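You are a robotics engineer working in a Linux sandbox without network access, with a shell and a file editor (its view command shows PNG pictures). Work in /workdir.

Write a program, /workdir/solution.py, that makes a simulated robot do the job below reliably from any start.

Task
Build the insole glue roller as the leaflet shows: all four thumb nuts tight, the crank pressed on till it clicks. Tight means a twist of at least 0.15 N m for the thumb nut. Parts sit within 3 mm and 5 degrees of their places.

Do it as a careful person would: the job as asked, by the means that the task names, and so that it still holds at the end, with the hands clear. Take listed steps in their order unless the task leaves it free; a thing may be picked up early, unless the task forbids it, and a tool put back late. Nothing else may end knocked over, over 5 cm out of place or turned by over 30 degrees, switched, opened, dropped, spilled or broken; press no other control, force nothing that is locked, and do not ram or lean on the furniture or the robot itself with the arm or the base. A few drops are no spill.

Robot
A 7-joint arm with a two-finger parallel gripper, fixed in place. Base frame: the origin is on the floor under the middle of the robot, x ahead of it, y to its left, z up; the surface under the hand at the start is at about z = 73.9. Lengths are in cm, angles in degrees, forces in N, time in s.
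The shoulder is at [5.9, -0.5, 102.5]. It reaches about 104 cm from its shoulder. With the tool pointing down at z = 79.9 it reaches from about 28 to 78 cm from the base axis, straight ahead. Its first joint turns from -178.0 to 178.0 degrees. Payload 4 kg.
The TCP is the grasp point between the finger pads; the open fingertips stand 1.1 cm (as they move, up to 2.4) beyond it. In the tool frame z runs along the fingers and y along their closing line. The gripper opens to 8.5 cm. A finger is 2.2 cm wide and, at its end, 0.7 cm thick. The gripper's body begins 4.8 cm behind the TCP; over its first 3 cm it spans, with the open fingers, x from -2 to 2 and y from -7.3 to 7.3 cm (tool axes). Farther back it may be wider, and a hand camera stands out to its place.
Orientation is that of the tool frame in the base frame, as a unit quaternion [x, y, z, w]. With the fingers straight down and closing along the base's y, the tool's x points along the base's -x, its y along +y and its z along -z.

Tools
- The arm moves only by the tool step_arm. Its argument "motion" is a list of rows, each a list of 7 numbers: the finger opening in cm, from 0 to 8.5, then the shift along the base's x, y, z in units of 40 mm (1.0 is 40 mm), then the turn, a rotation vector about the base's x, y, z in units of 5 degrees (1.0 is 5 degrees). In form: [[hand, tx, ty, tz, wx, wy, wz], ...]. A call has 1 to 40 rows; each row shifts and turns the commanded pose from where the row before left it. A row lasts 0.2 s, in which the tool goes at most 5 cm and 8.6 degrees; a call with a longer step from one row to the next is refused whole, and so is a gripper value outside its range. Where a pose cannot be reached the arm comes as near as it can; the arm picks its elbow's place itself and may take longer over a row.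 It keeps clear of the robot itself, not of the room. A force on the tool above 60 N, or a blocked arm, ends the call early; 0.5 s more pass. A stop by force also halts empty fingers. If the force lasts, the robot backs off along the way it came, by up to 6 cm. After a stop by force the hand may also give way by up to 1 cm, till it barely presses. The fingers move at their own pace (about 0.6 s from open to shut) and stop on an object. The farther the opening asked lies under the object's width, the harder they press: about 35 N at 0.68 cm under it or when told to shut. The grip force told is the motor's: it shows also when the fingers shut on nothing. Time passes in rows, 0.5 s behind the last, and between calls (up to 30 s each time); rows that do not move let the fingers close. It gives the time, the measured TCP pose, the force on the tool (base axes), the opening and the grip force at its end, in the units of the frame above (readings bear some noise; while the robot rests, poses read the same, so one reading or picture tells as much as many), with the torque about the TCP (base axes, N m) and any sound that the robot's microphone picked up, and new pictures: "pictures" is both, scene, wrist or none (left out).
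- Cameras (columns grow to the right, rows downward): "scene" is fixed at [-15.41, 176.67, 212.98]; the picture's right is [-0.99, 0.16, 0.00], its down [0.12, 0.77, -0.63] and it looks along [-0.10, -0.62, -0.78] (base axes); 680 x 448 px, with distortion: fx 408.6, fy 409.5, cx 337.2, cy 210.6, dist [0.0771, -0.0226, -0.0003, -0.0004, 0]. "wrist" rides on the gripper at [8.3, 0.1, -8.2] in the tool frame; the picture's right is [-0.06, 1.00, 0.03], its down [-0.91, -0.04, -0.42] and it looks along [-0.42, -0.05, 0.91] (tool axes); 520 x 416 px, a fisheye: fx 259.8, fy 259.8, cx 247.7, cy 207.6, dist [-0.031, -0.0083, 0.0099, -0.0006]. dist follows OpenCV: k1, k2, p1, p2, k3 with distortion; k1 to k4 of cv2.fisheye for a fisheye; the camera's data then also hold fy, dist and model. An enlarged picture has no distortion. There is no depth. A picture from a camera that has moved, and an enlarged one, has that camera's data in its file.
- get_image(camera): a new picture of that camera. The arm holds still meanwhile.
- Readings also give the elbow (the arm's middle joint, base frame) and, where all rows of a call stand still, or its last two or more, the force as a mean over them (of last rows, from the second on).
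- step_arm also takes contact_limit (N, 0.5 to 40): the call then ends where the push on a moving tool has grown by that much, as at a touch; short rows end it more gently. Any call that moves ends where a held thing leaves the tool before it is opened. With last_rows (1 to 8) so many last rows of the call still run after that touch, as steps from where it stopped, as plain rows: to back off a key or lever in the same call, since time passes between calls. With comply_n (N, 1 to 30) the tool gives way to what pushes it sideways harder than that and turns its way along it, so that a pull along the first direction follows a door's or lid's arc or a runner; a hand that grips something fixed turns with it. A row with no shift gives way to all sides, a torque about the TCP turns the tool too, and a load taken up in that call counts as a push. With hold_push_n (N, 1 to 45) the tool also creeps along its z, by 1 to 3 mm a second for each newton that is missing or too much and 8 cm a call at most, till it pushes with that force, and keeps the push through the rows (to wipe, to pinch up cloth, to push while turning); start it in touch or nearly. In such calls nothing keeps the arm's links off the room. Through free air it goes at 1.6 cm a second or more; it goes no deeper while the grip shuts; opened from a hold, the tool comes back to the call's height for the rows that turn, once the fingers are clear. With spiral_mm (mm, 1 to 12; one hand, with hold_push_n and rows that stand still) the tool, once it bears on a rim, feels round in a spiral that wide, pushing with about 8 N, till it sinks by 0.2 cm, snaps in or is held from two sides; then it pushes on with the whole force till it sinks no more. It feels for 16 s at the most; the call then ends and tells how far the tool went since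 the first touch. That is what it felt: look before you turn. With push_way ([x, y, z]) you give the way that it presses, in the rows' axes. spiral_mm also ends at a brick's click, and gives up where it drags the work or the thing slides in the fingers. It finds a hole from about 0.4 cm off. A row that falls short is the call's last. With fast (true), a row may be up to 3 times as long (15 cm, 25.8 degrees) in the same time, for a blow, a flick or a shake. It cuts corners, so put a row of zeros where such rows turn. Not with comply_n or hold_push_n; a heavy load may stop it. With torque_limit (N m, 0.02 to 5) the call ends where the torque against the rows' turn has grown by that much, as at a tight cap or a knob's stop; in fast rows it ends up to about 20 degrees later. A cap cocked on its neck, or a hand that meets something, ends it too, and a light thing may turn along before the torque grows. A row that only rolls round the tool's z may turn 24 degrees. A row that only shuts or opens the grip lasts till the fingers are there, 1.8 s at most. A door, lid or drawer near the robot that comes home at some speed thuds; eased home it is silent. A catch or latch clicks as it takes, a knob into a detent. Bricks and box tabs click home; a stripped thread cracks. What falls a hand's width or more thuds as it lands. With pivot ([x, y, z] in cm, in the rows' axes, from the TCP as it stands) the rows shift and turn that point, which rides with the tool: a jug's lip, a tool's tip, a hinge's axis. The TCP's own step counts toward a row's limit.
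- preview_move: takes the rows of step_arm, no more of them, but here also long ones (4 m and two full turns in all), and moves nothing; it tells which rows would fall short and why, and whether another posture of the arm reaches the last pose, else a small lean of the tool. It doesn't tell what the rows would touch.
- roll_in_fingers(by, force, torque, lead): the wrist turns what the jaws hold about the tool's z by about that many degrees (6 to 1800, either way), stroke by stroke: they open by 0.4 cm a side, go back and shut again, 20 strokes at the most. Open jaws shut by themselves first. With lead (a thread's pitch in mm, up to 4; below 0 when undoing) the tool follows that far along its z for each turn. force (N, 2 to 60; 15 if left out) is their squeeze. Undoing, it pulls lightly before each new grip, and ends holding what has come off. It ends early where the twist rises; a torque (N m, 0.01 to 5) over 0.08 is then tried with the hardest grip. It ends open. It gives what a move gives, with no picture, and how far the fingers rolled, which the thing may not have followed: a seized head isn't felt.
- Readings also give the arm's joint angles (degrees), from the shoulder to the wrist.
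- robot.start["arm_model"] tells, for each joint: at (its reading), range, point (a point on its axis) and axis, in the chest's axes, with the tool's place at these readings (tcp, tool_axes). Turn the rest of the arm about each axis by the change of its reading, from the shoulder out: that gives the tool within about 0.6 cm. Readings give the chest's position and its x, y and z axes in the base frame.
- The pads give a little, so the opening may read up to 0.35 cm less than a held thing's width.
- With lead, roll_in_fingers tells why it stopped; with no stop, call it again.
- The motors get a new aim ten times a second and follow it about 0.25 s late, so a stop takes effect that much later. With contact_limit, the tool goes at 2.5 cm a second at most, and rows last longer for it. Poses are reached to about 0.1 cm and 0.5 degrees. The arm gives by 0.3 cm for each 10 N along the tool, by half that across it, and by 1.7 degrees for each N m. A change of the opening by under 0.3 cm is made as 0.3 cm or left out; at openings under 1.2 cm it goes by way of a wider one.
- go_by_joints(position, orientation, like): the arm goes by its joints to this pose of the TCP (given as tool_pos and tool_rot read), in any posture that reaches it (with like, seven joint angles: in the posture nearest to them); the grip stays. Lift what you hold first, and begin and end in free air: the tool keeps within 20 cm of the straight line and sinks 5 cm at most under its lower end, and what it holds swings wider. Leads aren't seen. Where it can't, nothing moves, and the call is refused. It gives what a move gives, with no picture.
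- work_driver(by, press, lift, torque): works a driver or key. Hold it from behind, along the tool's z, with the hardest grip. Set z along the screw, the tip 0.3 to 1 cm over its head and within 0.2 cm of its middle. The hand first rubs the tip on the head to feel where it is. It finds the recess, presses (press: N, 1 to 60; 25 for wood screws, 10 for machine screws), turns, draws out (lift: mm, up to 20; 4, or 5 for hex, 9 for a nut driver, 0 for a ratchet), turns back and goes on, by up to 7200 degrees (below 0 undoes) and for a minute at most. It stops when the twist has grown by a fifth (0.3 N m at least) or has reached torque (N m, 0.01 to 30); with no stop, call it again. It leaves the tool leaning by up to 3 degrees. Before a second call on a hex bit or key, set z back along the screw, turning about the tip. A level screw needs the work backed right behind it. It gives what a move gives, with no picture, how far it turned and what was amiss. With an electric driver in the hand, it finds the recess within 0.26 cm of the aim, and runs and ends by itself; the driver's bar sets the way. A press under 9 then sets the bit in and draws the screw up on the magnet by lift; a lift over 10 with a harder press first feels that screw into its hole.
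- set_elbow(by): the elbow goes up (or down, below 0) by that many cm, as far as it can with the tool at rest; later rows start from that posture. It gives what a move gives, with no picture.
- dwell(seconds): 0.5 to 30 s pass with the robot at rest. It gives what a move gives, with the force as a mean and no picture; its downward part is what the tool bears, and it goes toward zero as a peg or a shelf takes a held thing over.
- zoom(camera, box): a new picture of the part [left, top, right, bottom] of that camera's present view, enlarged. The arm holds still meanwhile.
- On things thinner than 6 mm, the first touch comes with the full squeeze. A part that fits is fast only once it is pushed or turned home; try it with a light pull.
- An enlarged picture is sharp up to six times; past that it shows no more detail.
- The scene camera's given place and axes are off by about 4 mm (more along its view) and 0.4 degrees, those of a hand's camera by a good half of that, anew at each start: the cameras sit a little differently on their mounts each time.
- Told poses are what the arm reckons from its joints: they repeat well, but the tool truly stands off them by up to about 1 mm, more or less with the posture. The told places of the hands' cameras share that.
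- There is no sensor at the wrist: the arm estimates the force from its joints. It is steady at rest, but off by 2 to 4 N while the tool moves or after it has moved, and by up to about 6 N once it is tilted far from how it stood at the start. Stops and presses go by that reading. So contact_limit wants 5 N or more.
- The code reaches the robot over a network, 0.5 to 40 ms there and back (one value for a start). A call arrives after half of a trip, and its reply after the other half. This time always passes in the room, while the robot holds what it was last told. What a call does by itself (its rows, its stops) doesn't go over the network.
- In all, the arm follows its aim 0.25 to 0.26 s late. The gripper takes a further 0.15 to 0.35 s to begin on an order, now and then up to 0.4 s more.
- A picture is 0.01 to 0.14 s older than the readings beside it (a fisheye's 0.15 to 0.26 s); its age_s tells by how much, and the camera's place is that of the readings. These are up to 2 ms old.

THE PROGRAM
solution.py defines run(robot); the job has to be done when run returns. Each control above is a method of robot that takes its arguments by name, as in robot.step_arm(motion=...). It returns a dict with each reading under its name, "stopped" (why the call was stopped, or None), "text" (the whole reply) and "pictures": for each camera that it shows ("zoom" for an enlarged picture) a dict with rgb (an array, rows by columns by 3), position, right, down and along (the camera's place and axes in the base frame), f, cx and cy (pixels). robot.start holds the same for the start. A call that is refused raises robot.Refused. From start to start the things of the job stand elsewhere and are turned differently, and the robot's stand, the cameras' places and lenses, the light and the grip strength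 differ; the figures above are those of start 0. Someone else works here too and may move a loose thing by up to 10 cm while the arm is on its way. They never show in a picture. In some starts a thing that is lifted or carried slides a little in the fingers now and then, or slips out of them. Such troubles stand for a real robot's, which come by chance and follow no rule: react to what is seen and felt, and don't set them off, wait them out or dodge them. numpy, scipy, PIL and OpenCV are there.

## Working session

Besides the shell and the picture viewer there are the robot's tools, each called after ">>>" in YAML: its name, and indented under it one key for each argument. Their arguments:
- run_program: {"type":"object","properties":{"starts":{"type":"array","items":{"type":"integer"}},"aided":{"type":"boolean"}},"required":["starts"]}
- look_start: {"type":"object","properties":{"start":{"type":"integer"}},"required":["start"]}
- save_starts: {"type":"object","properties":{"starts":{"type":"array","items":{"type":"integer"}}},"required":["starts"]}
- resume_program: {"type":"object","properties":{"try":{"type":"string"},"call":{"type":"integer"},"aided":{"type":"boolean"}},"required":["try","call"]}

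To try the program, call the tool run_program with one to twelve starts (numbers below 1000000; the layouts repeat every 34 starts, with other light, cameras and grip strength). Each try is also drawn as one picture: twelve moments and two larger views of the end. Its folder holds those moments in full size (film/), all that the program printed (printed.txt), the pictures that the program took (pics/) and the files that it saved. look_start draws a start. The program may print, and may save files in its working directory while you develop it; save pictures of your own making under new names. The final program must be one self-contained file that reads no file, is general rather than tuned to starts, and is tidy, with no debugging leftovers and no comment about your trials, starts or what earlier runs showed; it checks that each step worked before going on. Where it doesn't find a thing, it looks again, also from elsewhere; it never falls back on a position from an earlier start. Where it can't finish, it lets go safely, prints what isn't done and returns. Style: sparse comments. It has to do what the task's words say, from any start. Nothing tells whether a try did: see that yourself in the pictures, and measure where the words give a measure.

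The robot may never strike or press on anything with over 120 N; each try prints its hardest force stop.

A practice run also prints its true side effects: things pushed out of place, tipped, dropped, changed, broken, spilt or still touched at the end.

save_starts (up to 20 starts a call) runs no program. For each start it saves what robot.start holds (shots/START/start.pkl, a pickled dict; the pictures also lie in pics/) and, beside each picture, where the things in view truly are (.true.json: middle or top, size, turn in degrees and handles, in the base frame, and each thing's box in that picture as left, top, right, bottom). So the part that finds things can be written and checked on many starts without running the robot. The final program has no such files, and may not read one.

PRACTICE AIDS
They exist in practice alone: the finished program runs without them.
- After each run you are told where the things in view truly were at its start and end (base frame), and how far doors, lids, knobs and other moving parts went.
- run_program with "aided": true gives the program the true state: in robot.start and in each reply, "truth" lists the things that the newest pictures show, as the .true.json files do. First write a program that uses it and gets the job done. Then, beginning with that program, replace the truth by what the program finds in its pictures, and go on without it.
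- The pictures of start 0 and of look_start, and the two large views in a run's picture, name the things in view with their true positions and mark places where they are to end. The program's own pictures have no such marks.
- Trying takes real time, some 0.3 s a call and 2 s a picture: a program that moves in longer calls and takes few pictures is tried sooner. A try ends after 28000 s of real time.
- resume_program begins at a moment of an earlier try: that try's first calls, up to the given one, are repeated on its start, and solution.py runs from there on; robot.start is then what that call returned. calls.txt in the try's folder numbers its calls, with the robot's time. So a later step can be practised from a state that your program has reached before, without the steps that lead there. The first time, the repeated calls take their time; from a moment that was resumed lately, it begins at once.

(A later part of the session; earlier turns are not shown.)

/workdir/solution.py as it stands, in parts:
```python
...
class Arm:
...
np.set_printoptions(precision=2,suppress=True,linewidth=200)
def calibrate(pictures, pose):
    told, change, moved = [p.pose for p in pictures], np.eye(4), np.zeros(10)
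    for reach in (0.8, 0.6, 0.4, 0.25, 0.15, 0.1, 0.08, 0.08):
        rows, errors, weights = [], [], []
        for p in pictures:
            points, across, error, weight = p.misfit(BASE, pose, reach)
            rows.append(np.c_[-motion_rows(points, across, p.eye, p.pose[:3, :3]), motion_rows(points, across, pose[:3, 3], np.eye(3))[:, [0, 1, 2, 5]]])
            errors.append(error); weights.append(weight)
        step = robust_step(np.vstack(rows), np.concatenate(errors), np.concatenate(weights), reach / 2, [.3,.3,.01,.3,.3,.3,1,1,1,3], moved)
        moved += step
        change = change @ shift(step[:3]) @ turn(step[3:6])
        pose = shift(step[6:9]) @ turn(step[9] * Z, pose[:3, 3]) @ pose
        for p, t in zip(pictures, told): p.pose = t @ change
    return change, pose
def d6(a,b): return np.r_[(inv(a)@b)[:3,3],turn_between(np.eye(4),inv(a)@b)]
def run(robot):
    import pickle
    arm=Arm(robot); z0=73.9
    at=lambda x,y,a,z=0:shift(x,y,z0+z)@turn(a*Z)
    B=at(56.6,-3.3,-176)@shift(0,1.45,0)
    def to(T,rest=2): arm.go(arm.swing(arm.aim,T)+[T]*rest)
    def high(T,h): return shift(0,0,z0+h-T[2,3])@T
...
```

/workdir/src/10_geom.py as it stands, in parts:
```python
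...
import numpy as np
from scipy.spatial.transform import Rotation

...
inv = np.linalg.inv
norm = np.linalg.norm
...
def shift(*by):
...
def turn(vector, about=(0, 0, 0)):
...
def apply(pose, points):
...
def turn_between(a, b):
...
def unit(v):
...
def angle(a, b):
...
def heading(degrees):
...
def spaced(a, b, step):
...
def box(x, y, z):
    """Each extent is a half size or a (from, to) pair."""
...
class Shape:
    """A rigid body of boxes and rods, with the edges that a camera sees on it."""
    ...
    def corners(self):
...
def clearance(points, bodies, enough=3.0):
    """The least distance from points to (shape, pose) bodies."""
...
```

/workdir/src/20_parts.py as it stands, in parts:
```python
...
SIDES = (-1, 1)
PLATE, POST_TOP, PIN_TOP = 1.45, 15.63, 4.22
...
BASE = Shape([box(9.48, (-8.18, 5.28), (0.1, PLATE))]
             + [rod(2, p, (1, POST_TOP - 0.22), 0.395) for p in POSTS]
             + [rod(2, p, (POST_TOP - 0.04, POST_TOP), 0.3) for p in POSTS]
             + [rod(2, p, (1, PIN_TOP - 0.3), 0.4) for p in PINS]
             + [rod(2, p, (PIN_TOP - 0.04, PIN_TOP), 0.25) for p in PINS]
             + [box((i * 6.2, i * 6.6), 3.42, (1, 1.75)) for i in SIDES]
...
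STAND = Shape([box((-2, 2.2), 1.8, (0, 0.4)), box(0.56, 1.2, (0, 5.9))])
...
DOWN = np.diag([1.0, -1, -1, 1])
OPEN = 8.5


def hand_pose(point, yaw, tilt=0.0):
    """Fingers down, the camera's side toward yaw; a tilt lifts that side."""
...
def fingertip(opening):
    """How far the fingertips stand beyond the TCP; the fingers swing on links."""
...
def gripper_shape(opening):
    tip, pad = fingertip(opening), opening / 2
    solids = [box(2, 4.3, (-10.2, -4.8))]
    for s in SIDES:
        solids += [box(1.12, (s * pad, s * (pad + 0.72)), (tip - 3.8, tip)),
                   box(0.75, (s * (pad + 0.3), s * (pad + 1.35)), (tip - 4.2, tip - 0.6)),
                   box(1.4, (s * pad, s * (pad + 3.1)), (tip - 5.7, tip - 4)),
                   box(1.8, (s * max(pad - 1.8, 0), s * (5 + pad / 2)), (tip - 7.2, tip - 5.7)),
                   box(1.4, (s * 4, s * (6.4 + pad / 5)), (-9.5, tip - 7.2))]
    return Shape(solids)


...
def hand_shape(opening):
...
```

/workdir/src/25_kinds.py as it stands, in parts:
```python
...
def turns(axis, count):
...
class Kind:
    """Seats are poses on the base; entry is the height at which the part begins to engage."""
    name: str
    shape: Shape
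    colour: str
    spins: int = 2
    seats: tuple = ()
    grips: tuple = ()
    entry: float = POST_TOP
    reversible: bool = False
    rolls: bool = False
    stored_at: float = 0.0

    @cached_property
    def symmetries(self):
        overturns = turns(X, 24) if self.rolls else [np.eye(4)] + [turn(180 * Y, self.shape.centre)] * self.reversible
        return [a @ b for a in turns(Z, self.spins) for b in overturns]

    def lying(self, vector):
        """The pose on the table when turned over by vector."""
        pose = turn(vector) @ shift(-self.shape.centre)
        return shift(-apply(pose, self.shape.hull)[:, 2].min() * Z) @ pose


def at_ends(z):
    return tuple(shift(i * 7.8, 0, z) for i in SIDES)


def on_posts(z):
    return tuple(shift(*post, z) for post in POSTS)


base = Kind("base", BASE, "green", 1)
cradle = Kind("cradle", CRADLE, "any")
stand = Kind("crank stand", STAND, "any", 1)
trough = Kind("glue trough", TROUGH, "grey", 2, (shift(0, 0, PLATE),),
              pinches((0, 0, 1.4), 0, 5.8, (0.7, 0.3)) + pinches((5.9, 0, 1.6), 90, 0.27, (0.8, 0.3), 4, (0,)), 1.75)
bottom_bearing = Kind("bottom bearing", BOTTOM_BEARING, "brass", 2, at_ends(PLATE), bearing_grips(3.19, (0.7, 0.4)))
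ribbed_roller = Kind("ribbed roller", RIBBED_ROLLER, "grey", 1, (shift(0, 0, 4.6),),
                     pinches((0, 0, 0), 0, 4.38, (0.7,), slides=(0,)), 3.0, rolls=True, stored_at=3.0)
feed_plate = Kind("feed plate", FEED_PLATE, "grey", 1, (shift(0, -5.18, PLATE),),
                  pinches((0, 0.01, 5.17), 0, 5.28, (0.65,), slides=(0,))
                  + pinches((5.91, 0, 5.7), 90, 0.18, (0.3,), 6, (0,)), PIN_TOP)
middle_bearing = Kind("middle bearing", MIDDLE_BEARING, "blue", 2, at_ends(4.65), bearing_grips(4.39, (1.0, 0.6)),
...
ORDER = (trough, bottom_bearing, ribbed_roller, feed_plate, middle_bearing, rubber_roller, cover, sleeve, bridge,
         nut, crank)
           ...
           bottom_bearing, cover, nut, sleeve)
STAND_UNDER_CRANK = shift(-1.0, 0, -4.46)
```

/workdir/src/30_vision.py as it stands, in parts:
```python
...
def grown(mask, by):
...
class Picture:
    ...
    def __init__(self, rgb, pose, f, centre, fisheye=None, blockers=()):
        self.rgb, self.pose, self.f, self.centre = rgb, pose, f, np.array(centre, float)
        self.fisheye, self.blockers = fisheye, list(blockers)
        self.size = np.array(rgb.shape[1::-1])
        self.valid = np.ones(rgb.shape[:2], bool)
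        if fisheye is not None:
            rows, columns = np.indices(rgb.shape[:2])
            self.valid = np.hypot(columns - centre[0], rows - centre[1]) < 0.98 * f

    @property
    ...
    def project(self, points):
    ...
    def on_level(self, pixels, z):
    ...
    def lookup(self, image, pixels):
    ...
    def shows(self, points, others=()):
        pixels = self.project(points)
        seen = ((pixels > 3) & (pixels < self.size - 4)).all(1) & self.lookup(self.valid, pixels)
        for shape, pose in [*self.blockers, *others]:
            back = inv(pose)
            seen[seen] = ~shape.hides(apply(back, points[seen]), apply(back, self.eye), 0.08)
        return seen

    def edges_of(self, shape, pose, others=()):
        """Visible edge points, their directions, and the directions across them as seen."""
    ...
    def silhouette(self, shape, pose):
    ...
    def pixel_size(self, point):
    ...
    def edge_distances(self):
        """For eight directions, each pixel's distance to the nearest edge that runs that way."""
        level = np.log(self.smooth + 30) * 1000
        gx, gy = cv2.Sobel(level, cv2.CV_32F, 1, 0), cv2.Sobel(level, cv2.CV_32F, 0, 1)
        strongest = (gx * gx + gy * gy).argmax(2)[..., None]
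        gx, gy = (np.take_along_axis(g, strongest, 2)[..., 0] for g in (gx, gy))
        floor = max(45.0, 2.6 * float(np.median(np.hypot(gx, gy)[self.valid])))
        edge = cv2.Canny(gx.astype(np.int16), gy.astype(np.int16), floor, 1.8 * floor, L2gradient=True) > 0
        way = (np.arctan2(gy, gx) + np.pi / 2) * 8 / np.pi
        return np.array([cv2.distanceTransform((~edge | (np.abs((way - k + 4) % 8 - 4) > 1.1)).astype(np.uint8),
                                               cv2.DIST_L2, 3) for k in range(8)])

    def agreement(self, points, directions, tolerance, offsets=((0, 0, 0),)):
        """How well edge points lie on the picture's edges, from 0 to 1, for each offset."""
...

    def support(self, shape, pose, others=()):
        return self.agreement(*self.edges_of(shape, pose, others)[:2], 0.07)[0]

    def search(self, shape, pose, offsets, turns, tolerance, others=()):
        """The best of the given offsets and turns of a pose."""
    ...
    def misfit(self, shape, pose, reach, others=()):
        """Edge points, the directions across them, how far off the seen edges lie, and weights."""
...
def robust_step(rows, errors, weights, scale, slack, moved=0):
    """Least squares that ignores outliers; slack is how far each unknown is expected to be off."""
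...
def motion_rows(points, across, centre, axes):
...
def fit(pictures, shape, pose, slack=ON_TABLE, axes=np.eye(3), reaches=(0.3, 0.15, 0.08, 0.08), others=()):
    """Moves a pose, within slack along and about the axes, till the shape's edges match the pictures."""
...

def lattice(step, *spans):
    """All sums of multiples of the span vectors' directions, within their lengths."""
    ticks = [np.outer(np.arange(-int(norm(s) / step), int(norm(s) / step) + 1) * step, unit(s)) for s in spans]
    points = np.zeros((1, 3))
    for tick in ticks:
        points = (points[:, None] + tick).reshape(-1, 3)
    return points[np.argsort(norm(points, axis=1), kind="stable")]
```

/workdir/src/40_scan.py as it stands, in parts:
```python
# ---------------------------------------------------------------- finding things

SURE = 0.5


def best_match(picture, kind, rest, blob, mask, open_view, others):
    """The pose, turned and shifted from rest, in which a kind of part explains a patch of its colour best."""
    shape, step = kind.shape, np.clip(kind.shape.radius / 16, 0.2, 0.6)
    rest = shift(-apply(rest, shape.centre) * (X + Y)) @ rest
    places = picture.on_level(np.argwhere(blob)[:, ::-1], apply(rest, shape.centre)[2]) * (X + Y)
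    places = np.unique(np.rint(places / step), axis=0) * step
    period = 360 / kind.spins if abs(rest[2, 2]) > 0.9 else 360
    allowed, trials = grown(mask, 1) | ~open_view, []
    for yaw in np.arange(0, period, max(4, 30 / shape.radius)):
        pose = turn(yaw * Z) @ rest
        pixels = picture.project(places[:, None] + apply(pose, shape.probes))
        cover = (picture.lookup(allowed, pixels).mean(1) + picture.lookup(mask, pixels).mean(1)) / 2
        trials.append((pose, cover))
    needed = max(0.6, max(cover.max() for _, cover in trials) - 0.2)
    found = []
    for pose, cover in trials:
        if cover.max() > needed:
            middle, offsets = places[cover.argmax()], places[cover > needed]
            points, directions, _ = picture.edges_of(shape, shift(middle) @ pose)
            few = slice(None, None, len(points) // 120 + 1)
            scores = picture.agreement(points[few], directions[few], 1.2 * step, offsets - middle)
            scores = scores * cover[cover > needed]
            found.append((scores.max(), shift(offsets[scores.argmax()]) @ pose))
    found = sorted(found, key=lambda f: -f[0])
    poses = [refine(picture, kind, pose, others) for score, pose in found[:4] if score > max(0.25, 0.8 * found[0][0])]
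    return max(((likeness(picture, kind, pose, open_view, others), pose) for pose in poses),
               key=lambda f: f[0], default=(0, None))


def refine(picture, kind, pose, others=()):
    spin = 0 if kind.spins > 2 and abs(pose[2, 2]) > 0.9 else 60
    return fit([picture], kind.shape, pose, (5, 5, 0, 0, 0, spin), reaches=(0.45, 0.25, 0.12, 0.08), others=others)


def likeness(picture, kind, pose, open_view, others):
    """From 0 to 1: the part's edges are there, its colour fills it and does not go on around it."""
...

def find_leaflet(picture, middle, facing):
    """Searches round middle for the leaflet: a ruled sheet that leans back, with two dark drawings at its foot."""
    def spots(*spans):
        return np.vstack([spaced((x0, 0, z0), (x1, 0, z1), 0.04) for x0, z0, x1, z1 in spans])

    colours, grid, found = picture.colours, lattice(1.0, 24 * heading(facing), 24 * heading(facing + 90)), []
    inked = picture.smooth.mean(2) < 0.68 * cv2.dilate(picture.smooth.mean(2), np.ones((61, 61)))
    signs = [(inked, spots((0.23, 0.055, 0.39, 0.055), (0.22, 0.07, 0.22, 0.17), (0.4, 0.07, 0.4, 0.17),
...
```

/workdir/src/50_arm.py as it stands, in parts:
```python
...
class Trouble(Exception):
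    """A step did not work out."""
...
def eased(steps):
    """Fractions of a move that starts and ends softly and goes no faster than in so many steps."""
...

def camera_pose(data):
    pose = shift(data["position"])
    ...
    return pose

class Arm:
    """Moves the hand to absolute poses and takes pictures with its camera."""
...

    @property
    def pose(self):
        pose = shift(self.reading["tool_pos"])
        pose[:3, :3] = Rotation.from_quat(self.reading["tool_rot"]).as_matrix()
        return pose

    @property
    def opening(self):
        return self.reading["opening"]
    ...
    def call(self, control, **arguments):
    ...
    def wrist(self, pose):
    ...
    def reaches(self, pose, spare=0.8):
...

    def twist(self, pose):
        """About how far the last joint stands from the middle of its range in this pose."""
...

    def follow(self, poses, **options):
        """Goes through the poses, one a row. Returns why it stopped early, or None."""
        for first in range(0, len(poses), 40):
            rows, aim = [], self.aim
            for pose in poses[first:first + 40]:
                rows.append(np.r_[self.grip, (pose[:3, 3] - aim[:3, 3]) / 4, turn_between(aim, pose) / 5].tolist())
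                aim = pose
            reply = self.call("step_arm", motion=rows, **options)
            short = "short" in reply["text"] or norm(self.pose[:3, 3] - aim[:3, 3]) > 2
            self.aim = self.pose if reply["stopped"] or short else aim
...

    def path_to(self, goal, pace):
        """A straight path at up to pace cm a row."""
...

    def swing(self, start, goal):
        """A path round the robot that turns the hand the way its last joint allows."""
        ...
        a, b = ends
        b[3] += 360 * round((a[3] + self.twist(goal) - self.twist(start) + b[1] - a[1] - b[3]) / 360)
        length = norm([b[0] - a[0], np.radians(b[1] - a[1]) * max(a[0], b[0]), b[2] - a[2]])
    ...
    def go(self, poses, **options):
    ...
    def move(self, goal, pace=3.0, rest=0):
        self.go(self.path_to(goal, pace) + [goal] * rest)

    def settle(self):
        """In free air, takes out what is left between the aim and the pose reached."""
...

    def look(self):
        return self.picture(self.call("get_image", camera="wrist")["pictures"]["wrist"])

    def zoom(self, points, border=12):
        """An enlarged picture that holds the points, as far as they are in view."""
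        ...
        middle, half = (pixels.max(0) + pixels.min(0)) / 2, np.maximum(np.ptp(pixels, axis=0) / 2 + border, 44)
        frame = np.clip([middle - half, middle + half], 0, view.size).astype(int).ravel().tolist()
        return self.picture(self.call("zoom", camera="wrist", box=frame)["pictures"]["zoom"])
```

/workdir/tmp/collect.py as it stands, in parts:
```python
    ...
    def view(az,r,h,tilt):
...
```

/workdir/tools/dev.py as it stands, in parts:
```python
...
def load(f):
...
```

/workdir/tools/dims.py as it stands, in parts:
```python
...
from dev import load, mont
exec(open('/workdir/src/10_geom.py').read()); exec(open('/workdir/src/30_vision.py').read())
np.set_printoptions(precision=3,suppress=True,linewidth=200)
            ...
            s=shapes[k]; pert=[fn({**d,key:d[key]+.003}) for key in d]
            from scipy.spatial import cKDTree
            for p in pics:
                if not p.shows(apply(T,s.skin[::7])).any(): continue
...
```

View /workdir/tmp/a.png

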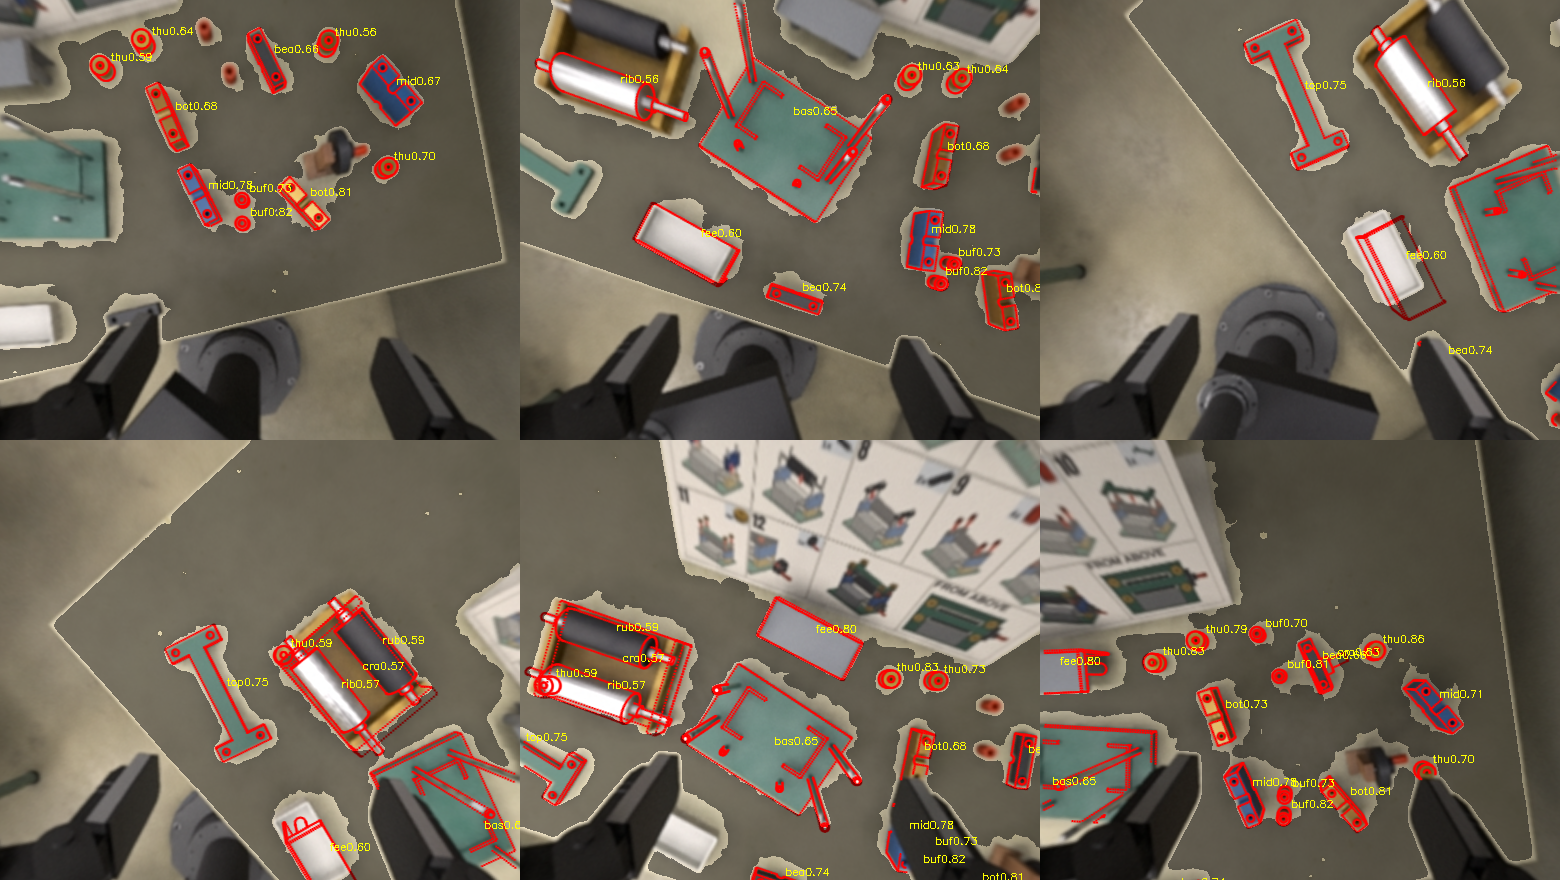

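```bash
cd /workdir && python - <<'E'
s=open('/workdir/src/30_vision.py').read()
a=s.index('    @cached_property\n    def colours'); b=s.index('    @cached_property\n    def edge_distances')
s=s[:a]+'''    @cached_property
    def unblocked(self):
        mask = cv2.rectangle(np.ones(self.rgb.shape[:2], np.uint8), (0, 0), tuple(self.size - 1), 0, 5) > 0
        for body in self.blockers:
            mask &= ~grown(self.silhouette(*body), int(self.f / 70))
        return mask

    def colours(self, ground=np.zeros((0, 3))):
        """Masks of the table and of the parts' colours, judged against the table's own colour at the ground points."""
        level = np.log(cv2.GaussianBlur(self.smooth, (0, 0), 1.0) + 10)
        slope = np.hypot(cv2.Sobel(level, cv2.CV_32F, 1, 0), cv2.Sobel(level, cv2.CV_32F, 0, 1)).max(2) / 8
        even = ~grown(slope > max(0.012, 3 * np.percentile(slope, 30)), 2)
        labels = cv2.connectedComponents(even.astype(np.uint8), connectivity=4)[1]
        samples = self.project(ground[self.shows(ground)])
        if len(samples) < 30:
            widest = np.bincount(labels[even], np.exp(3 * level.mean(2))[even], 1).argmax()
            samples = np.argwhere(labels == widest)[:, ::-1]
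        level = level - np.median(self.lookup(level, samples), 0)
        red, blue, light = level[..., 0] - level[..., 1], level[..., 2] - level[..., 1], level.mean(2)
        plain = (np.abs(blue - red) < 0.09) & (np.abs(light + 0.2) < 0.45)
        bare = grown(np.isin(labels, self.lookup(labels, samples)) & even, 4) & plain
        grey = (np.abs(red + 0.04) < 0.15) & (np.abs(blue - 0.12) < 0.19) & ~bare
        return {"bare": bare, "plain": plain, "any": ~bare, "grey": grey,
                "dark": grey & (light < -0.25),
                "green": (red < -0.14) & (blue < -0.7 * red),
                "blue": (blue > 0.2) & (blue - red > 0.36),
                "red": red + 0.3 * np.minimum(blue, 0) > 0.24,
                "brass": (blue < -0.15) & (red + 0.5 * blue < 0.2)}

'''+s[b:]
s=s.replace('''        self.valid = np.ones(rgb.shape[:2], bool)
        if fisheye is not None:
            rows, columns = np.indices(rgb.shape[:2])
            self.valid = np.hypot(columns - centre[0], rows - centre[1]) < 0.98 * f
''','').replace(" & self.lookup(self.valid, pixels)","").replace("np.hypot(gx, gy)[self.valid]","np.hypot(gx, gy)")
s=s.replace('''    def support(self, shape, pose, others=()):
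        return self.agreement(*self.edges_of(shape, pose, others)[:2], 0.07)[0]''','''    def support(self, shape, pose, others=(), tolerance=0.1):
        return float(self.agreement(*self.edges_of(shape, pose, others)[:2], tolerance)[0])''')
open('/workdir/src/30_vision.py','w').write(s)

s=open('/workdir/src/40_scan.py').read()
s='''# ---------------------------------------------------------------- finding things

SURE = 0.52


@dataclass(eq=False)
class Thing:
    kind: Kind
    pose: np.ndarray
    score: float = 1.0

    @property
    def centre(self):
        return apply(self.pose, self.kind.shape.centre)

    @property
    def hull(self):
        return apply(self.pose, self.kind.shape.hull)

    @property
    def bodies(self):
        hung = self.kind is crank and self.pose[2, 2] > 0.999
        return [(self.kind.shape, self.pose)] + [(STAND, self.pose @ STAND_UNDER_CRANK)] * int(hung)


def refine(picture, kind, pose, others=()):
    spin = 0 if kind.spins > 2 and abs(pose[2, 2]) > 0.9 else 60
    return fit([picture], kind.shape, pose, (5, 5, 0, 0, 0, spin), reaches=(0.45, 0.25, 0.12, 0.08), others=others)


class Patch:
    """A part of a picture that is yet to be explained by things on the table."""

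    def __init__(self, picture, colours, view, others, table):
        self.picture, self.colours, self.view, self.others, self.table = picture, colours, view, others, table

    def likeness(self, kind, pose):
        """From 0 to 1: the part's edges are there, its colour fills it and the table surrounds it."""
        inside, colour = self.picture.silhouette(kind.shape, pose), self.colours[kind.colour]
        whole = np.any([self.picture.silhouette(*body) for body in Thing(kind, pose).bodies], 0)
        border = int(0.25 / self.picture.pixel_size(pose[:3, 3])) + 2
        around = grown(whole, 2 * border) & ~grown(whole, border) & self.view
        if (inside & self.view).sum() <= 0.25 * inside.sum() or not around.any():
            return 0.0
        filled = min(1, colour[inside & self.view].mean() / 0.7)
        alone = min(1, 0.55 + 0.75 * self.colours["plain"][around].mean())
        return self.picture.support(kind.shape, pose, self.others, 0.12 + kind.shape.radius / 60) * filled * alone

    def match(self, kind, rest, blob):
        """The thing, turned and shifted from rest, that explains a blob of its colour best."""
        picture, shape, step = self.picture, kind.shape, np.clip(kind.shape.radius / 16, 0.2, 0.6)
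        rest = shift(self.table * Z - apply(rest, shape.centre) * (X + Y)) @ rest
        places = picture.on_level(np.argwhere(blob)[:, ::-1], apply(rest, shape.centre)[2]) * (X + Y)
        places = np.unique(np.rint(places[::3] / step), axis=0) * step
        weight = (grown(blob, 2) * 1.0 + blob + ~self.view * 1.3).clip(0, 2) / 2
        poses = [turn(yaw * Z) @ rest
                 for yaw in np.arange(0, 360 / kind.spins if abs(rest[2, 2]) > 0.9 else 360, max(4, 30 / shape.radius))]
        fills = np.array([picture.lookup(weight, picture.project(places[:, None] + apply(pose, shape.probes))).mean(1)
                          for pose in poses])
        found = []
        for pose, fill, good in zip(poses, fills, fills > max(0.65, fills.max() - 0.2)):
            if good.any():
                middle = places[fill.argmax()]
                points, directions, _ = picture.edges_of(shape, shift(middle) @ pose, self.others * (kind is cradle))
                few = slice(None, None, len(points) // 150 + 1)
                scores = picture.agreement(points[few], directions[few], 1.2 * step, places[good] - middle) * fill[good]
                found.append((scores.max(), shift(places[good][scores.argmax()]) @ pose))
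        found.sort(key=lambda f: -f[0])
        poses = [refine(picture, kind, pose, self.others) for score, pose in found[:4]
                 if score > max(0.3, 0.8 * found[0][0])]
        return max((Thing(kind, pose, self.likeness(kind, pose)) for pose in poses), key=lambda t: t.score, default=None)

    def matches(self, kind, rests):
        side = np.sort(np.ptp(kind.shape.corners[0], axis=0)) * self.picture.f / (self.picture.eye[2] - self.table)
        mask = cv2.morphologyEx((self.colours[kind.colour] & self.view).astype(np.uint8), cv2.MORPH_OPEN, np.ones((3, 3)))
        _, labels, stats, _ = cv2.connectedComponentsWithStats(grown(mask, 2).astype(np.uint8))
        for label, rest in itertools.product(1 + np.flatnonzero(stats[1:, 4] > 0.25 * side[0] * side[2]), rests):
            thing = self.match(kind, rest, labels == label)
            if thing and thing.score > SURE:
                bulk = self.picture.project(apply(thing.pose, kind.shape.corners[0]))
                if self.picture.lookup(self.picture.unblocked, bulk).mean() > 0.85:
                    yield thing

    def explain(self, rests):
        """Yields things till none fits any more; of two that overlap, the larger and likelier one wins."""
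        while True:
            found = [thing for kind in rests for thing in self.matches(kind, rests[kind])]
            if not found:
                return
            taken = np.zeros_like(self.view)
            for thing in sorted(found, key=lambda t: -t.score - 0.03 * t.kind.shape.radius * (t.kind is not cradle)):
                outline = np.any([self.picture.silhouette(*body) for body in thing.bodies], 0)
                if taken[outline].mean() < 0.1:
                    self.view = self.view & ~grown(outline, 4)
                    self.others = self.others + thing.bodies
                    yield thing
                taken |= outline


'''+s[s.index('def find_leaflet'):].replace("picture.colours, lattice","picture.colours(), lattice")
open('/workdir/src/40_scan.py','w').write(s)

s=open('/workdir/src/25_kinds.py').read()
s=s.replace('''

def at_ends''','''
    @cached_property
    def rests(self):
        """The ways in which the part can lie on the table, the right way up first."""
        if self.rolls:
            return [self.lying(0 * Y)]
        angles = [0, 90] + [180] * (not self.reversible) + [-90] * (self.spins == 1)
        return [self.lying(a * Y) for a in angles] + [self.lying(a * X) for a in (90, -90) if self.spins <= 2]


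def at_ends''')
s=s[:s.index("BY_SIZE")]+"KINDS = (base, cradle) + ORDER\n"+s[s.index("STAND_UNDER_CRANK"):]
open('/workdir/src/25_kinds.py','w').write(s)

s=open('/workdir/src/50_arm.py').read()
s=s.replace('''    def twist(self''','''    def leaned(self, pose):
        """The pose, leaned about the TCP as far as it takes to bring the wrist in reach."""
        for _ in range(80):
            out = self.wrist(pose) - self.shoulder
            if norm(out) < self.upper + self.fore - 0.5:
                break
            pose = turn(0.5 * unit(np.cross(pose[:3, 2], out)), pose[:3, 3]) @ pose
        return pose

    def twist(self''')
s=s.replace('''        for first in range(0, len(poses), 40):
            rows, aim = [], self.aim
            for pose in poses[first:first + 40]:
                rows.append(np.r_[self.grip, (pose[:3, 3] - aim[:3, 3]) / 4, turn_between(aim, pose) / 5].tolist())
                aim = pose
            reply = self.call("step_arm", motion=rows, **options)
''','''        steps = [self.aim]
        for pose in map(self.leaned, poses):
            count = 1 + int(max(norm(pose[:3, 3] - steps[-1][:3, 3]) / 4.9, norm(turn_between(steps[-1], pose)) / 8.5))
            steps += between(steps[-1], pose, np.arange(1, count + 1) / count)
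        for first in range(0, len(steps) - 1, 40):
            aim = steps[first:first + 41][-1]
            reply = self.call("step_arm", motion=self.rows(steps[first:first + 41]), **options)
''')
s=s.replace('''    def follow(self''','''    def rows(self, poses):
        return [np.r_[self.grip, (b[:3, 3] - a[:3, 3]) / 4, turn_between(a, b) / 5].tolist()
                for a, b in zip(poses, poses[1:])]

    def follow(self''')
a=s.index('    def path_to'); b=s.index('    def swing')
s=s[:a]+s[b:]
s=s.replace("self.path_to(goal, pace)","line(self.aim, goal, pace)")
s=s.replace('''def camera_pose''','''def between(start, goal, fractions):
    way, spin = goal[:3, 3] - start[:3, 3], turn_between(start, goal)
    return [shift(t * way) @ turn(t * spin, start[:3, 3]) @ start for t in fractions]


def line(start, goal, pace):
    """A straight path at up to pace cm a row."""
    steps = max(norm(goal[:3, 3] - start[:3, 3]) / pace, norm(turn_between(start, goal)) / 8)
    return between(start, goal, eased(steps)) if steps > 1e-3 else [goal]


def camera_pose''')
s=s.replace("def swing(self, start, goal):","def swing(self, start, goal, laps=0):").replace("b[3] += 360 * round((a[3] + self.twist(goal) - self.twist(start) + b[1] - a[1] - b[3]) / 360)","b[3] += 360 * round(laps + (a[3] + self.twist(goal) - self.twist(start) + b[1] - a[1] - b[3]) / 360)")
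a=s.index('    def look(self)'); b=s.index('    def zoom')
s=s[:a]+'''    def enlarge(self, low, high):
        frame = np.clip([low, high], 0, self.lens["rgb"].shape[1::-1]).astype(int).ravel().tolist()
        return self.picture(self.call("zoom", camera="wrist", box=frame)["pictures"]["zoom"])

    def look(self):
        """A wide picture without distortion."""
        centre = np.array([self.lens["cx"], self.lens["cy"]])
        return self.enlarge(centre - 0.66 * self.lens["f"], centre + 0.66 * self.lens["f"])

'''+s[b:]
s=s.replace('''        frame = np.clip([middle - half, middle + half], 0, view.size).astype(int).ravel().tolist()
        return self.picture(self.call("zoom", camera="wrist", box=frame)["pictures"]["zoom"])


''','''        return self.enlarge(middle - half, middle + half)


''')
open('/workdir/src/50_arm.py','w').write(s)
s=open('/workdir/src/30_vision.py').read()
s=s.replace('''def lattice(''','''def calibrate(pictures, pose):
    """Finds the base's pose and how the camera truly sits on the hand from views all round the base."""
    told, change, moved = [picture.pose for picture in pictures], np.eye(4), np.zeros(10)
    for reach in (0.9, 0.7, 0.5, 0.35, 0.25, 0.15, 0.1, 0.08, 0.08):
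        found = []
        for picture in pictures:
            points, across, errors, weights = picture.misfit(BASE, pose, reach)
            found.append((np.c_[-motion_rows(points, across, picture.eye, picture.pose[:3, :3]),
                                motion_rows(points, across, pose[:3, 3], np.eye(3))[:, [0, 1, 2, 5]]], errors, weights))
        step = robust_step(*map(np.concatenate, zip(*found)), reach / 2,
                           (0.3, 0.3, 0.01, 0.3, 0.3, 0.3, 1, 1, 1, 3), moved)
        moved += step
        change = change @ shift(step[:3]) @ turn(step[3:6])
        pose = shift(step[6:9]) @ turn(step[9] * Z, pose[:3, 3]) @ pose
        for picture, camera in zip(pictures, told):
            picture.pose = camera @ change
    return change, pose


def lattice(''')
open('/workdir/src/30_vision.py','w').write(s)
E
cat > src/45_bench.py <<'E'
class Bench:
    """What is known of the table: loose things, the parts built onto the base, and bare ground."""

    def __init__(self, table):
        self.table, self.things, self.built, self.leaflet = table, [], [], []
        self.cells = np.zeros((0, 2))

    def all(self, kind):
        return [thing for thing in self.things if thing.kind is kind]

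    @property
    def base(self):
        return self.all(base)[0]

    @property
    def ground(self):
        return np.c_[self.cells, np.full(len(self.cells), self.table)]

    def open_seats(self, kind):
        return [seat for seat in kind.seats if not any(seat is taken for _, taken in self.built)]

    def missing(self, kind):
        return (len(self.open_seats(kind)) if kind.seats else 1) - len(self.all(kind))

    def add(self, thing):
        self.things.append(thing)
        if self.missing(thing.kind) < 0:
            self.things.remove(min(self.all(thing.kind), key=lambda t: t.score))

    def bodies(self, near=0 * Z, within=np.inf, but=None):
        found = []
        for thing in self.things:
            if norm((thing.centre - near)[:2]) < within + thing.kind.shape.radius:
                found += thing.bodies[thing is but:]
                if thing.kind is base:
                    found += [(kind.shape, thing.pose @ seat) for kind, seat in self.built]
        return found

    def leaflet_points(self):
        """Points on the leaflet and all through the space under it."""
        found = [np.zeros((0, 3))]
        for shape, pose in self.leaflet:
            sheet = apply(pose, shape.centre - 0.6 * Y + lattice(1.5, *np.diag(shape.high - shape.centre + 1.8)[::2]))
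            found += [sheet - drop * Z for drop in range(0, 33, 3)]
        points = np.vstack(found)
        return points[points[:, 2] > self.table]

    def obstacles(self, near, but=None):
        points = np.vstack([self.leaflet_points()] + [apply(pose, shape.skin) for shape, pose in self.bodies(but=but)])
        return points[norm((points - near)[:, :2], axis=1) < 14 + 3 * (points[:, 2] - self.table)]

    def patch(self, picture, near, within, ground=np.zeros((0, 3))):
        others = self.bodies(near, within)
        known = np.any([~picture.unblocked] + [picture.silhouette(*body) for body in others + self.leaflet], 0)
        return Patch(picture, picture.colours(ground), ~grown(known, 3), others, self.table)

    def strangers(self, picture):
        """Notes the bare table in a wide picture and returns the outlines of what else lies there unexplained."""
        patch = self.patch(picture, picture.eye, 45)
        bare, per_cm = patch.colours["bare"], picture.f / (picture.eye[2] - self.table)
        cells = picture.on_level(np.argwhere(~grown(~bare, int(per_cm)))[::3, ::-1], self.table)[:, :2]
        self.cells = np.unique(np.vstack([self.cells, np.rint(cells[norm(cells - picture.eye[:2], axis=1) < 40])]), axis=0)
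        on_table = np.zeros(bare.shape, np.uint8)
        seen = np.vstack([np.argwhere(bare)[:, ::-1], picture.project(self.ground[picture.shows(self.ground)])])
        cv2.fillConvexPoly(on_table, cv2.convexHull(seen.astype(np.int32)), 1)
        cores = ~grown(bare | ~patch.view | (on_table == 0), int(0.5 * per_cm))
        count, labels = cv2.connectedComponents(cores.astype(np.uint8))
        outlines = [picture.on_level(np.argwhere(labels == k)[:, ::-1], self.table) for k in range(1, count)]
        return sorted((o for o in outlines if angle(o.mean(0) - picture.eye, -Z) < 42), key=len, reverse=True)

    def identify(self, picture, near, fallen):
        rests = {kind: [shift(kind.stored_at * Z)] for kind in KINDS[1:] if self.open_seats(kind) or not kind.seats}
        for kind in fallen:
            rests[kind] += kind.rests[not kind.stored_at:]
        for thing in self.patch(picture, near, 22, self.ground).explain(rests):
            self.add(thing)


E
cat > src/55_plan.py <<'E'
# ---------------------------------------------------------------- planning

Stop = namedtuple("Stop", "cost tool target gap drop")
Plan = namedtuple("Plan", "cost grip pick place")
NOWHERE = Stop(np.inf, None, None, 0, 0)
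TRAVEL = POST_TOP + 1.8


class Planner:
    """Chooses grips with which the hand is in reach and clear both where it takes a part and where it leaves it."""

    def __init__(self, arm, bench):
        self.arm, self.bench = arm, bench

    def room(self, tool, opening, obstacles):
        """The hand's least clearance when it comes straight down to this pose."""
        hand = hand_shape(round(min(opening, OPEN), 1))
        if apply(tool, hand.hull)[:, 2].min() < self.bench.table + 0.18:
            return -1.0
        tall = obstacles[obstacles[:, 2] > self.arm.wrist(tool)[2] - 8]
        forearm = spaced(self.arm.wrist(tool), self.arm.shoulder, 5)[:6]
        if len(tall) and norm(tall[:, None] - forearm, axis=2).min() < 7.5:
            return -1.0
        return clearance(obstacles, [(hand, shift(up * Z) @ tool) for up in (0, 1.5, 3.5)], 1.5)

    def postures(self, kind, grip, targets, height):
        """The reachable tool poses on the targets, handiest first; the part must be able to rise to height."""
        found = []
        for target, pose in targets:
            for tool in pose @ np.array(kind.symmetries) @ grip.pose:
                if tool[2, 2] > -0.45 or abs(tool[2, 1]) > 0.55:
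                    continue
                up = max(3.0, self.bench.table + height - pose[2, 3] - kind.shape.low[2])
                if self.arm.reaches(tool) and self.arm.reaches(shift(up * Z) @ tool):
                    twist = abs(self.arm.twist(tool))
                    found.append((angle(tool[:3, 2], -Z) / 30 + twist / 400 + max(0, twist - 135) / 20, tool, target))
        return sorted(found, key=lambda f: f[0])

    def pick(self, kind, grip, obstacles, limit):
        best = NOWHERE
        for cost, tool, thing in self.postures(kind, grip, [(thing, thing.pose) for thing in obstacles], 0):
            for gap, extra in (0.6, 0), (0.3, 0.6):
                if cost + extra < min(best.cost, limit):
                    room = self.room(tool, grip.width + 2 * gap, obstacles[thing])
                    if room > 0.25 and cost + extra + 2 * (1.5 - room) < best.cost:
                        best = Stop(cost + extra + 2 * (1.5 - room), tool, thing, gap, 0)
        return best

    def seat(self, kind, grip, obstacles, limit=np.inf, seats=None):
        """Where the hand cannot go all the way, it lets the part slide the last bit."""
        best = NOWHERE
        targets = [(seat, self.bench.base.pose @ seat) for seat in seats or self.bench.open_seats(kind)]
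        for cost, tool, seat in self.postures(kind, grip, targets, kind.entry + 0.6):
            if kind is nut and angle(tool[:3, 2], -Z) > 3:
                continue
            for drop in (0, 0.3, 0.6, 0.9, 1.2) if kind.slides else (0,):
                if cost + 2 * drop < min(best.cost, limit):
                    room = self.room(shift(drop * Z) @ tool, grip.width + 0.5, obstacles)
                    if room > 0.1 and cost + 2 * drop + max(0, 1 - room) < best.cost:
                        best = Stop(cost + 2 * drop + max(0, 1 - room), tool, seat, 0.25, drop)
        return best

    def free_spots(self, kind, near):
        """Roomy places on the bare table, within easy reach."""
        ground = self.bench.ground
        spots = ground[(np.abs(norm((ground - self.arm.shoulder)[:, :2], axis=1) - 50) < 14)]
        filled = cKDTree(ground).query_ball_point(spots, kind.shape.radius + 3, return_length=True)
        taken = np.vstack([self.bench.leaflet_points()] + [apply(pose, s.skin) for s, pose in self.bench.bodies()])
        room = cKDTree(taken[:, :2]).query(spots[:, :2])[0] - kind.shape.radius
        merit = np.minimum(room, 7) + 12 * filled / (np.pi * (kind.shape.radius + 3) ** 2) - norm(spots - near, axis=1) / 15
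        chosen = []
        for k in np.argsort(-merit):
            if room[k] > 0.5 and len(chosen) < 3 and all(norm(spots[k] - other) > 10 for other in chosen):
                chosen.append(spots[k])
        return [(spot, self.bench.obstacles(spot)) for spot in chosen]

    def park(self, kind, grip, spots, rest, limit=np.inf):
        best = NOWHERE
        for rank, (spot, obstacles) in enumerate(spots):
            poses = [shift(spot) @ spin @ rest for spin in turns(Z, 12)]
            for cost, tool, pose in self.postures(kind, grip, zip(poses, poses), 0)[:30]:
                if cost + 0.3 * rank < min(best.cost, limit):
                    room = self.room(tool, grip.width + 1, obstacles)
                    if room > 0.5 and cost + 0.3 * rank + 1.5 - room < best.cost:
                        best = Stop(cost + 0.3 * rank + 1.5 - room, tool, pose, 0.5, 0)
        return best

    def transfer(self, kind, place):
        obstacles = {thing: self.bench.obstacles(thing.centre, thing) for thing in self.bench.all(kind)}
        best = Plan(np.inf, None, None, None)
        for grip in sorted(kind.grips, key=lambda g: g.cost):
            if grip.cost > best.cost - 0.3:
                break
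            pick = self.pick(kind, grip, obstacles, best.cost - grip.cost)
            if pick is not NOWHERE and kind.fits_hand(grip):
                stop = place(grip, best.cost - grip.cost - pick.cost)
                if grip.cost + pick.cost + stop.cost < best.cost:
                    best = Plan(grip.cost + pick.cost + stop.cost, grip, pick, stop)
        return best if best.grip else None

    def to_seat(self, kind):
        obstacles = self.bench.obstacles(self.bench.base.centre)
        return self.transfer(kind, lambda grip, limit: self.seat(kind, grip, obstacles, limit))

    def to_table(self, kind):
        """A way to fetch a part nearer or to turn it over, upright if that can be done at once."""
        spots = self.free_spots(kind, self.bench.all(kind)[0].centre)
        for rest in kind.rests:
            plan = self.transfer(kind, lambda grip, limit: self.park(kind, grip, spots, rest, limit))
            if plan:
                return plan
        return None


E
cat > src/60_eyes.py <<'E'
# ---------------------------------------------------------------- looking about

class Scout:
    """Carries the camera over the table and keeps the bench up to date."""

    def __init__(self, robot):
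        self.arm, self.bench = Arm(robot), Bench(TABLE_ABOUT)
        self.planner = Planner(self.arm, self.bench)
        self.load, self.grip = None, None

    def raised(self, pose, height=TRAVEL):
        """The pose, raised till the hand and its load are at least so high above the table."""
        points = hand_shape(round(self.arm.grip, 1)).hull
        if self.load:
            points = np.vstack([points, apply(inv(self.grip.pose), self.load.shape.hull)])
        return shift(max(0, self.bench.table + height - apply(self.arm.leaned(pose), points)[:, 2].min()) * Z) @ pose

    def travel(self, goal):
        """Goes to above goal, over the posts and the leaflet."""
        arm, sheet = self.arm, self.bench.leaflet_points()
        hand = hand_shape(round(arm.grip, 1))

        def route(laps):
            for height in TRAVEL, 22, 27, 33:
                ends = self.raised(arm.aim, height), self.raised(goal, height)
                path = [self.raised(pose, height) for pose in arm.swing(*ends, laps)]
                bodies = [(hand, pose) for pose in path]
                bodies += [(self.load.shape, pose @ inv(self.grip.pose)) for pose in path if self.load]
                if clearance(sheet, bodies) > 1.5:
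                    break
            return line(arm.aim, ends[0], 3) + path + line(ends[1], self.raised(goal), 3) + [self.raised(goal)] * 2

        path = route(0)
        if abs(arm.twist(goal)) > 140 and not arm.can_follow(path):
            other_way = route(-np.sign(arm.twist(goal)))
            path = other_way if arm.can_follow(other_way) else path
        arm.go(path)

    def station(self, azimuth, distance, height=42, tilt=18, spin=0):
        """Puts the camera above a place on the table."""
        pose = hand_pose(0 * Z, azimuth + spin, tilt)
        eye = self.arm.shoulder * (X + Y) + distance * heading(azimuth) + (self.bench.table + height) * Z
        self.arm.grip = self.arm.grip if self.load else OPEN
        self.travel(shift(eye - apply(pose, self.arm.mount[:3, 3])) @ pose)

    def polar(self, point):
        return self.arm.azimuth(point), norm((point - self.arm.shoulder)[:2])

    def find_base(self):
        arm, bench, first = self.arm, self.bench, self.arm.azimuth(self.arm.aim[:3, 3])
        for distance, swing in itertools.product((55, 68, 42), (0, -25, 25, -50, 50, -80, 80)):
            self.station(first + swing, distance)
            picture = arm.look()
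            for thing in bench.patch(picture, picture.eye, 0).explain({base: [np.eye(4)]}):
                pose = fit([arm.zoom(thing.hull)], BASE, thing.pose, (5, 5, 2, 0, 0, 20), reaches=(0.6, 0.4, 0.25, 0.15))
                if self.measure_base(pose):
                    return
        raise Trouble("the base is not to be seen")

    def measure_base(self, pose):
        """Takes the camera's true mount from views round the base, and the table's height from a touch on it."""
        arm, bench = self.arm, self.bench
        azimuth, distance = self.polar(pose[:3, 3])
        self.station(azimuth, min(distance + 6, 70), 44, 24)
        score, *sheet = find_leaflet(arm.look(), pose[:3, 3] + 22 * heading(azimuth), azimuth)
        bench.leaflet = [sheet] if score > 0.4 else []
        pictures = []
        for side in azimuth + np.array([135, 45, -45, -135]):
            self.travel(hand_pose(apply(pose, 24 * Z) + 2 * heading(side), side))
            pictures.append(arm.zoom(apply(pose, BASE.hull)))
        change, pose = calibrate(pictures, pose)
        if np.mean([picture.support(BASE, pose) for picture in pictures]) < 0.6:
            return False
        arm.mount, bench.table, arm.grip = arm.mount @ change, pose[2, 3], 0.0
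        touch = min((pose @ hand_pose((PLATE + fingertip(0)) * Z, yaw) for yaw in (0, 180)),
                    key=lambda tool: abs(arm.twist(tool)))
        self.travel(touch)
        arm.lower(touch, slow=1.0, beyond=0.8)
        error = arm.touch_height() - touch[2, 3]
        arm.move(self.raised(touch))
        if abs(error) > 0.75:
            return False
        arm.mount, bench.table = shift(-error * Z) @ arm.mount, bench.table + error
        bench.add(Thing(base, shift(error * Z) @ pose))
        return True

    def relocate(self, thing, span=1.0):
        """Takes a close look at a thing and corrects its pose. Tells whether it is still about there."""
        kind, others = thing.kind, self.bench.bodies(thing.centre, 14, thing)
        picture = self.arm.zoom(thing.hull, 22)
        spins = [a * Z for a in (0, -3, 3, -6, 6, -10, 10)]
        coarse = picture.search(kind.shape, thing.pose, lattice(0.2, span * X, span * Y), spins, 0.3, others)[1]
        starts = [thing.pose, coarse] + [thing.pose @ turn(180 * Z)] * (kind is ribbed_roller)
        poses = [refine(picture, kind, start, others) for start in starts]
        scores = [picture.support(kind.shape, pose, others, 0.15) for pose in poses]
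        if max(scores) > SURE:
            thing.pose = poses[np.argmax(scores)]
        return max(scores) > SURE

    def observe(self, fallen=()):
        """Checks the things in view and looks into what is unexplained. Tells whether anything has changed."""
        bench, picture = self.bench, self.arm.look()
        before = {thing: thing.centre for thing in bench.things}
        for thing in before:
            shape, others = thing.kind.shape, bench.bodies(thing.centre, 14, thing) + bench.leaflet
            in_view = picture.shows(apply(thing.pose, shape.probes), others).mean() > 0.6
            if in_view and thing.kind.seats and angle(thing.centre - picture.eye, -Z) < 50:
                if picture.support(shape, thing.pose, others, 0.4) < 0.55 and not self.relocate(thing):
                    bench.things.remove(thing)
        for outline in bench.strangers(picture)[:14]:
            near = outline.mean(0)
            if any(map(bench.missing, KINDS)) and picture.shows(outline, bench.bodies(near, 14)).mean() > 0.3:
                bench.identify(self.arm.zoom(outline, 20), near, [kind for kind in fallen if bench.missing(kind)])
        return len(before) != len(bench.things) or any(norm(t.centre - before.get(t, 0)) > 0.4 for t in bench.things)

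    def survey(self, kinds, near=None, fallen=()):
        """Looks from one place after another till all things of these kinds are found."""
        middle = self.arm.azimuth(self.bench.base.centre)
        places = [] if near is None else [self.polar(near)]
        places += [(middle + swing, distance) for swing, distance in (
            (0, 46), (-33, 46), (-30, 68), (0, 68), (30, 68), (33, 46), (16, 36), (-16, 36), (-55, 38), (-52, 60),
            (-42, 78), (-16, 78), (16, 78), (52, 60), (60, 38))]
        for azimuth, distance in places:
            if not any(map(self.bench.missing, kinds)):
                return
            self.station(azimuth, np.clip(distance, 36, 78))
            self.observe(fallen)


E
python - <<'E'
s=open('/workdir/src/50_arm.py').read()
s=s.replace('''    def settle(self)''','''    def lower(self, goal, slow=0.5, beyond=0.0, limit=7):
        """Goes down to goal, or a little beyond, the last part slowly. Tells whether it has met something."""
        near = shift(min(slow, self.aim[2, 3] - goal[2, 3]) * Z) @ goal
        path = line(self.aim, near, 0.5) + line(near, shift(-beyond * Z) @ goal, 0.16)
        return self.follow(path, contact_limit=limit) is not None

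    def touch_height(self):
        """After a stop by contact the hand rests this little above what it has met."""
        return self.call("dwell", seconds=0.5)["tool_pos"][2] - 0.15

    def settle(self)''')
s=s.replace('''    def follow(self''','''    def can_follow(self, poses):
        few = [self.leaned(pose) for pose in poses[::-1][::len(poses) // 40 + 1][::-1]]
        return "every row is in reach" in self.call("preview_move", motion=self.rows([self.aim] + few))["text"]

    def follow(self''')
open('/workdir/src/50_arm.py','w').write(s)
s=open('/workdir/src/25_kinds.py').read()
s=s.replace('''    def lying(self''','''    @property
    def slides(self):
        return self.entry in (POST_TOP, PIN_TOP)

    def fits_hand(self, grip):
        return clearance(self.shape.skin, [(Shape(hand_shape(grip.width).solids[4:]), grip.pose)]) > 0.2

    def lying(self''')
open('/workdir/src/25_kinds.py','w').write(s)
s=open('/workdir/src/20_parts.py').read()
a=s.index("    solids = [box(2, 4.3"); b=s.index("    return Shape(solids)\n")
s=s[:a]+'''    links = [(1.12, pad, pad + 0.72, tip - 3.8, tip), (0.75, pad + 0.3, pad + 1.35, tip - 4.2, tip - 0.6),
             (1.4, pad, pad + 3.1, tip - 5.7, tip - 4), (1.8, max(pad - 1.8, 0), 5 + pad / 2, tip - 7.2, tip - 5.7),
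             (1.4, 4, 6.4 + pad / 5, -9.5, tip - 7.2)]
    solids = [box(x, (s * y0, s * y1), (z0, z1)) for x, y0, y1, z0, z1 in links for s in SIDES]
    return Shape(solids + [box(2, 4.3, (-10.2, -4.8))])
'''+s[b+len("    return Shape(solids)\n"):]
s=s.replace("OPEN = 8.5\n","OPEN = 8.5\nTABLE_ABOUT = 73.9\n")
open('/workdir/src/20_parts.py','w').write(s)
s=open('/workdir/src/10_geom.py').read()
s=s.replace("from scipy.spatial.transform","from scipy.spatial import cKDTree\nfrom scipy.spatial.transform")
open('/workdir/src/10_geom.py','w').write(s)
E
cat > tools/devwrap.py <<'E'
# ---- dev only: logging of calls, pictures and state
import pickle as _pk, time as _tm, os as _os
np.set_printoptions(precision=2,suppress=True,linewidth=200)
cv2.setNumThreads(1)
_LOG=open('log.txt','a',buffering=1); _N=[0]; _PICS={}
def log(*a): print(f'[{_N[0]}]',*[round(float(x),2) if isinstance(x,(float,np.floating)) else x for x in a],file=_LOG)
def d6(a,b): return np.r_[(inv(a)@b)[:3,3],turn_between(np.eye(4),inv(a)@b)]
_call=Arm.call
def _c(self,control,**k):
    r=_call(self,control,**k); _N[0]+=1
    if control=='zoom':
        p=self.picture(r['pictures']['zoom']); _pk.dump((_N[0],p.pose,p.f,p.centre,self.opening,p.blockers[0][1]),open('pics.pkl','ab'))
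    extra=[l for l in r['text'].split('\n') if l.split(':')[0] not in ('time_s','tool_pos','tool_rot','force','torque','opening','gripper_force','joint angles','elbow','chest position','chest axes',"joints allow a turn about the tool's z of")]
    if control!='zoom': print(_N[0],control,len(k.get('motion',())),{a:b for a,b in k.items() if a!='motion'},r.get('time_s'),r.get('tool_pos'),r.get('force'),r.get('torque'),r.get('opening'),r.get('gripper_force'),r.get('joint angles'),' | '.join(extra)[:400],file=open('trace.txt','a'))
    return r
Arm.call=_c
def snap(s,name='state'):
    b=s.bench
    _pk.dump(dict(n=_N[0],table=b.table,things=[(t.kind.name,t.pose,t.score) for t in b.things],built=[(k.name,[i for i,x in enumerate(k.seats) if x is seat][0]) for k,seat in b.built],leaflet=[(2*sh.high[0],p) for sh,p in b.leaflet],cells=b.cells.astype(np.int16),mount=s.arm.mount,told=s.arm.told_mount,lens={k:v for k,v in s.arm.lens.items() if k!='rgb'},shoulder=s.arm.shoulder,links=(s.arm.upper,s.arm.fore,s.arm.hand),aim=s.arm.aim,armgrip=s.arm.grip,load=s.load and s.load.name,grip=s.grip and tuple(s.grip),reading={k:v for k,v in s.arm.reading.items() if k not in('pictures','truth')}),open(name+'.pkl','ab'))
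_id=Bench.identify
def _i(self,picture,near,fallen):
    t=_tm.time(); old=list(self.things); _id(self,picture,near,fallen); log('  identify',near[:2],[(x.kind.name,round(float(x.score),2)) for x in self.things if x not in old],'dropped' if any(x not in self.things for x in old) else '',_tm.time()-t)
Bench.identify=_i
E
cat > tmp/exp.py <<'E'
def run(robot):
    s=Scout(robot); s.find_base(); log('base',s.bench.base.pose[:3,3],d6(s.arm.told_mount,s.arm.mount)); snap(s)
    s.survey(KINDS); snap(s)
    print([(k.name,s.bench.missing(k)) for k in KINDS if s.bench.missing(k)],round(s.bench.table,2))
E
cat src/*.py tools/devwrap.py tmp/exp.py > solution.py; cd tmp && python ../solution.py; rm -f log.txt
```

```text
(no output)
```

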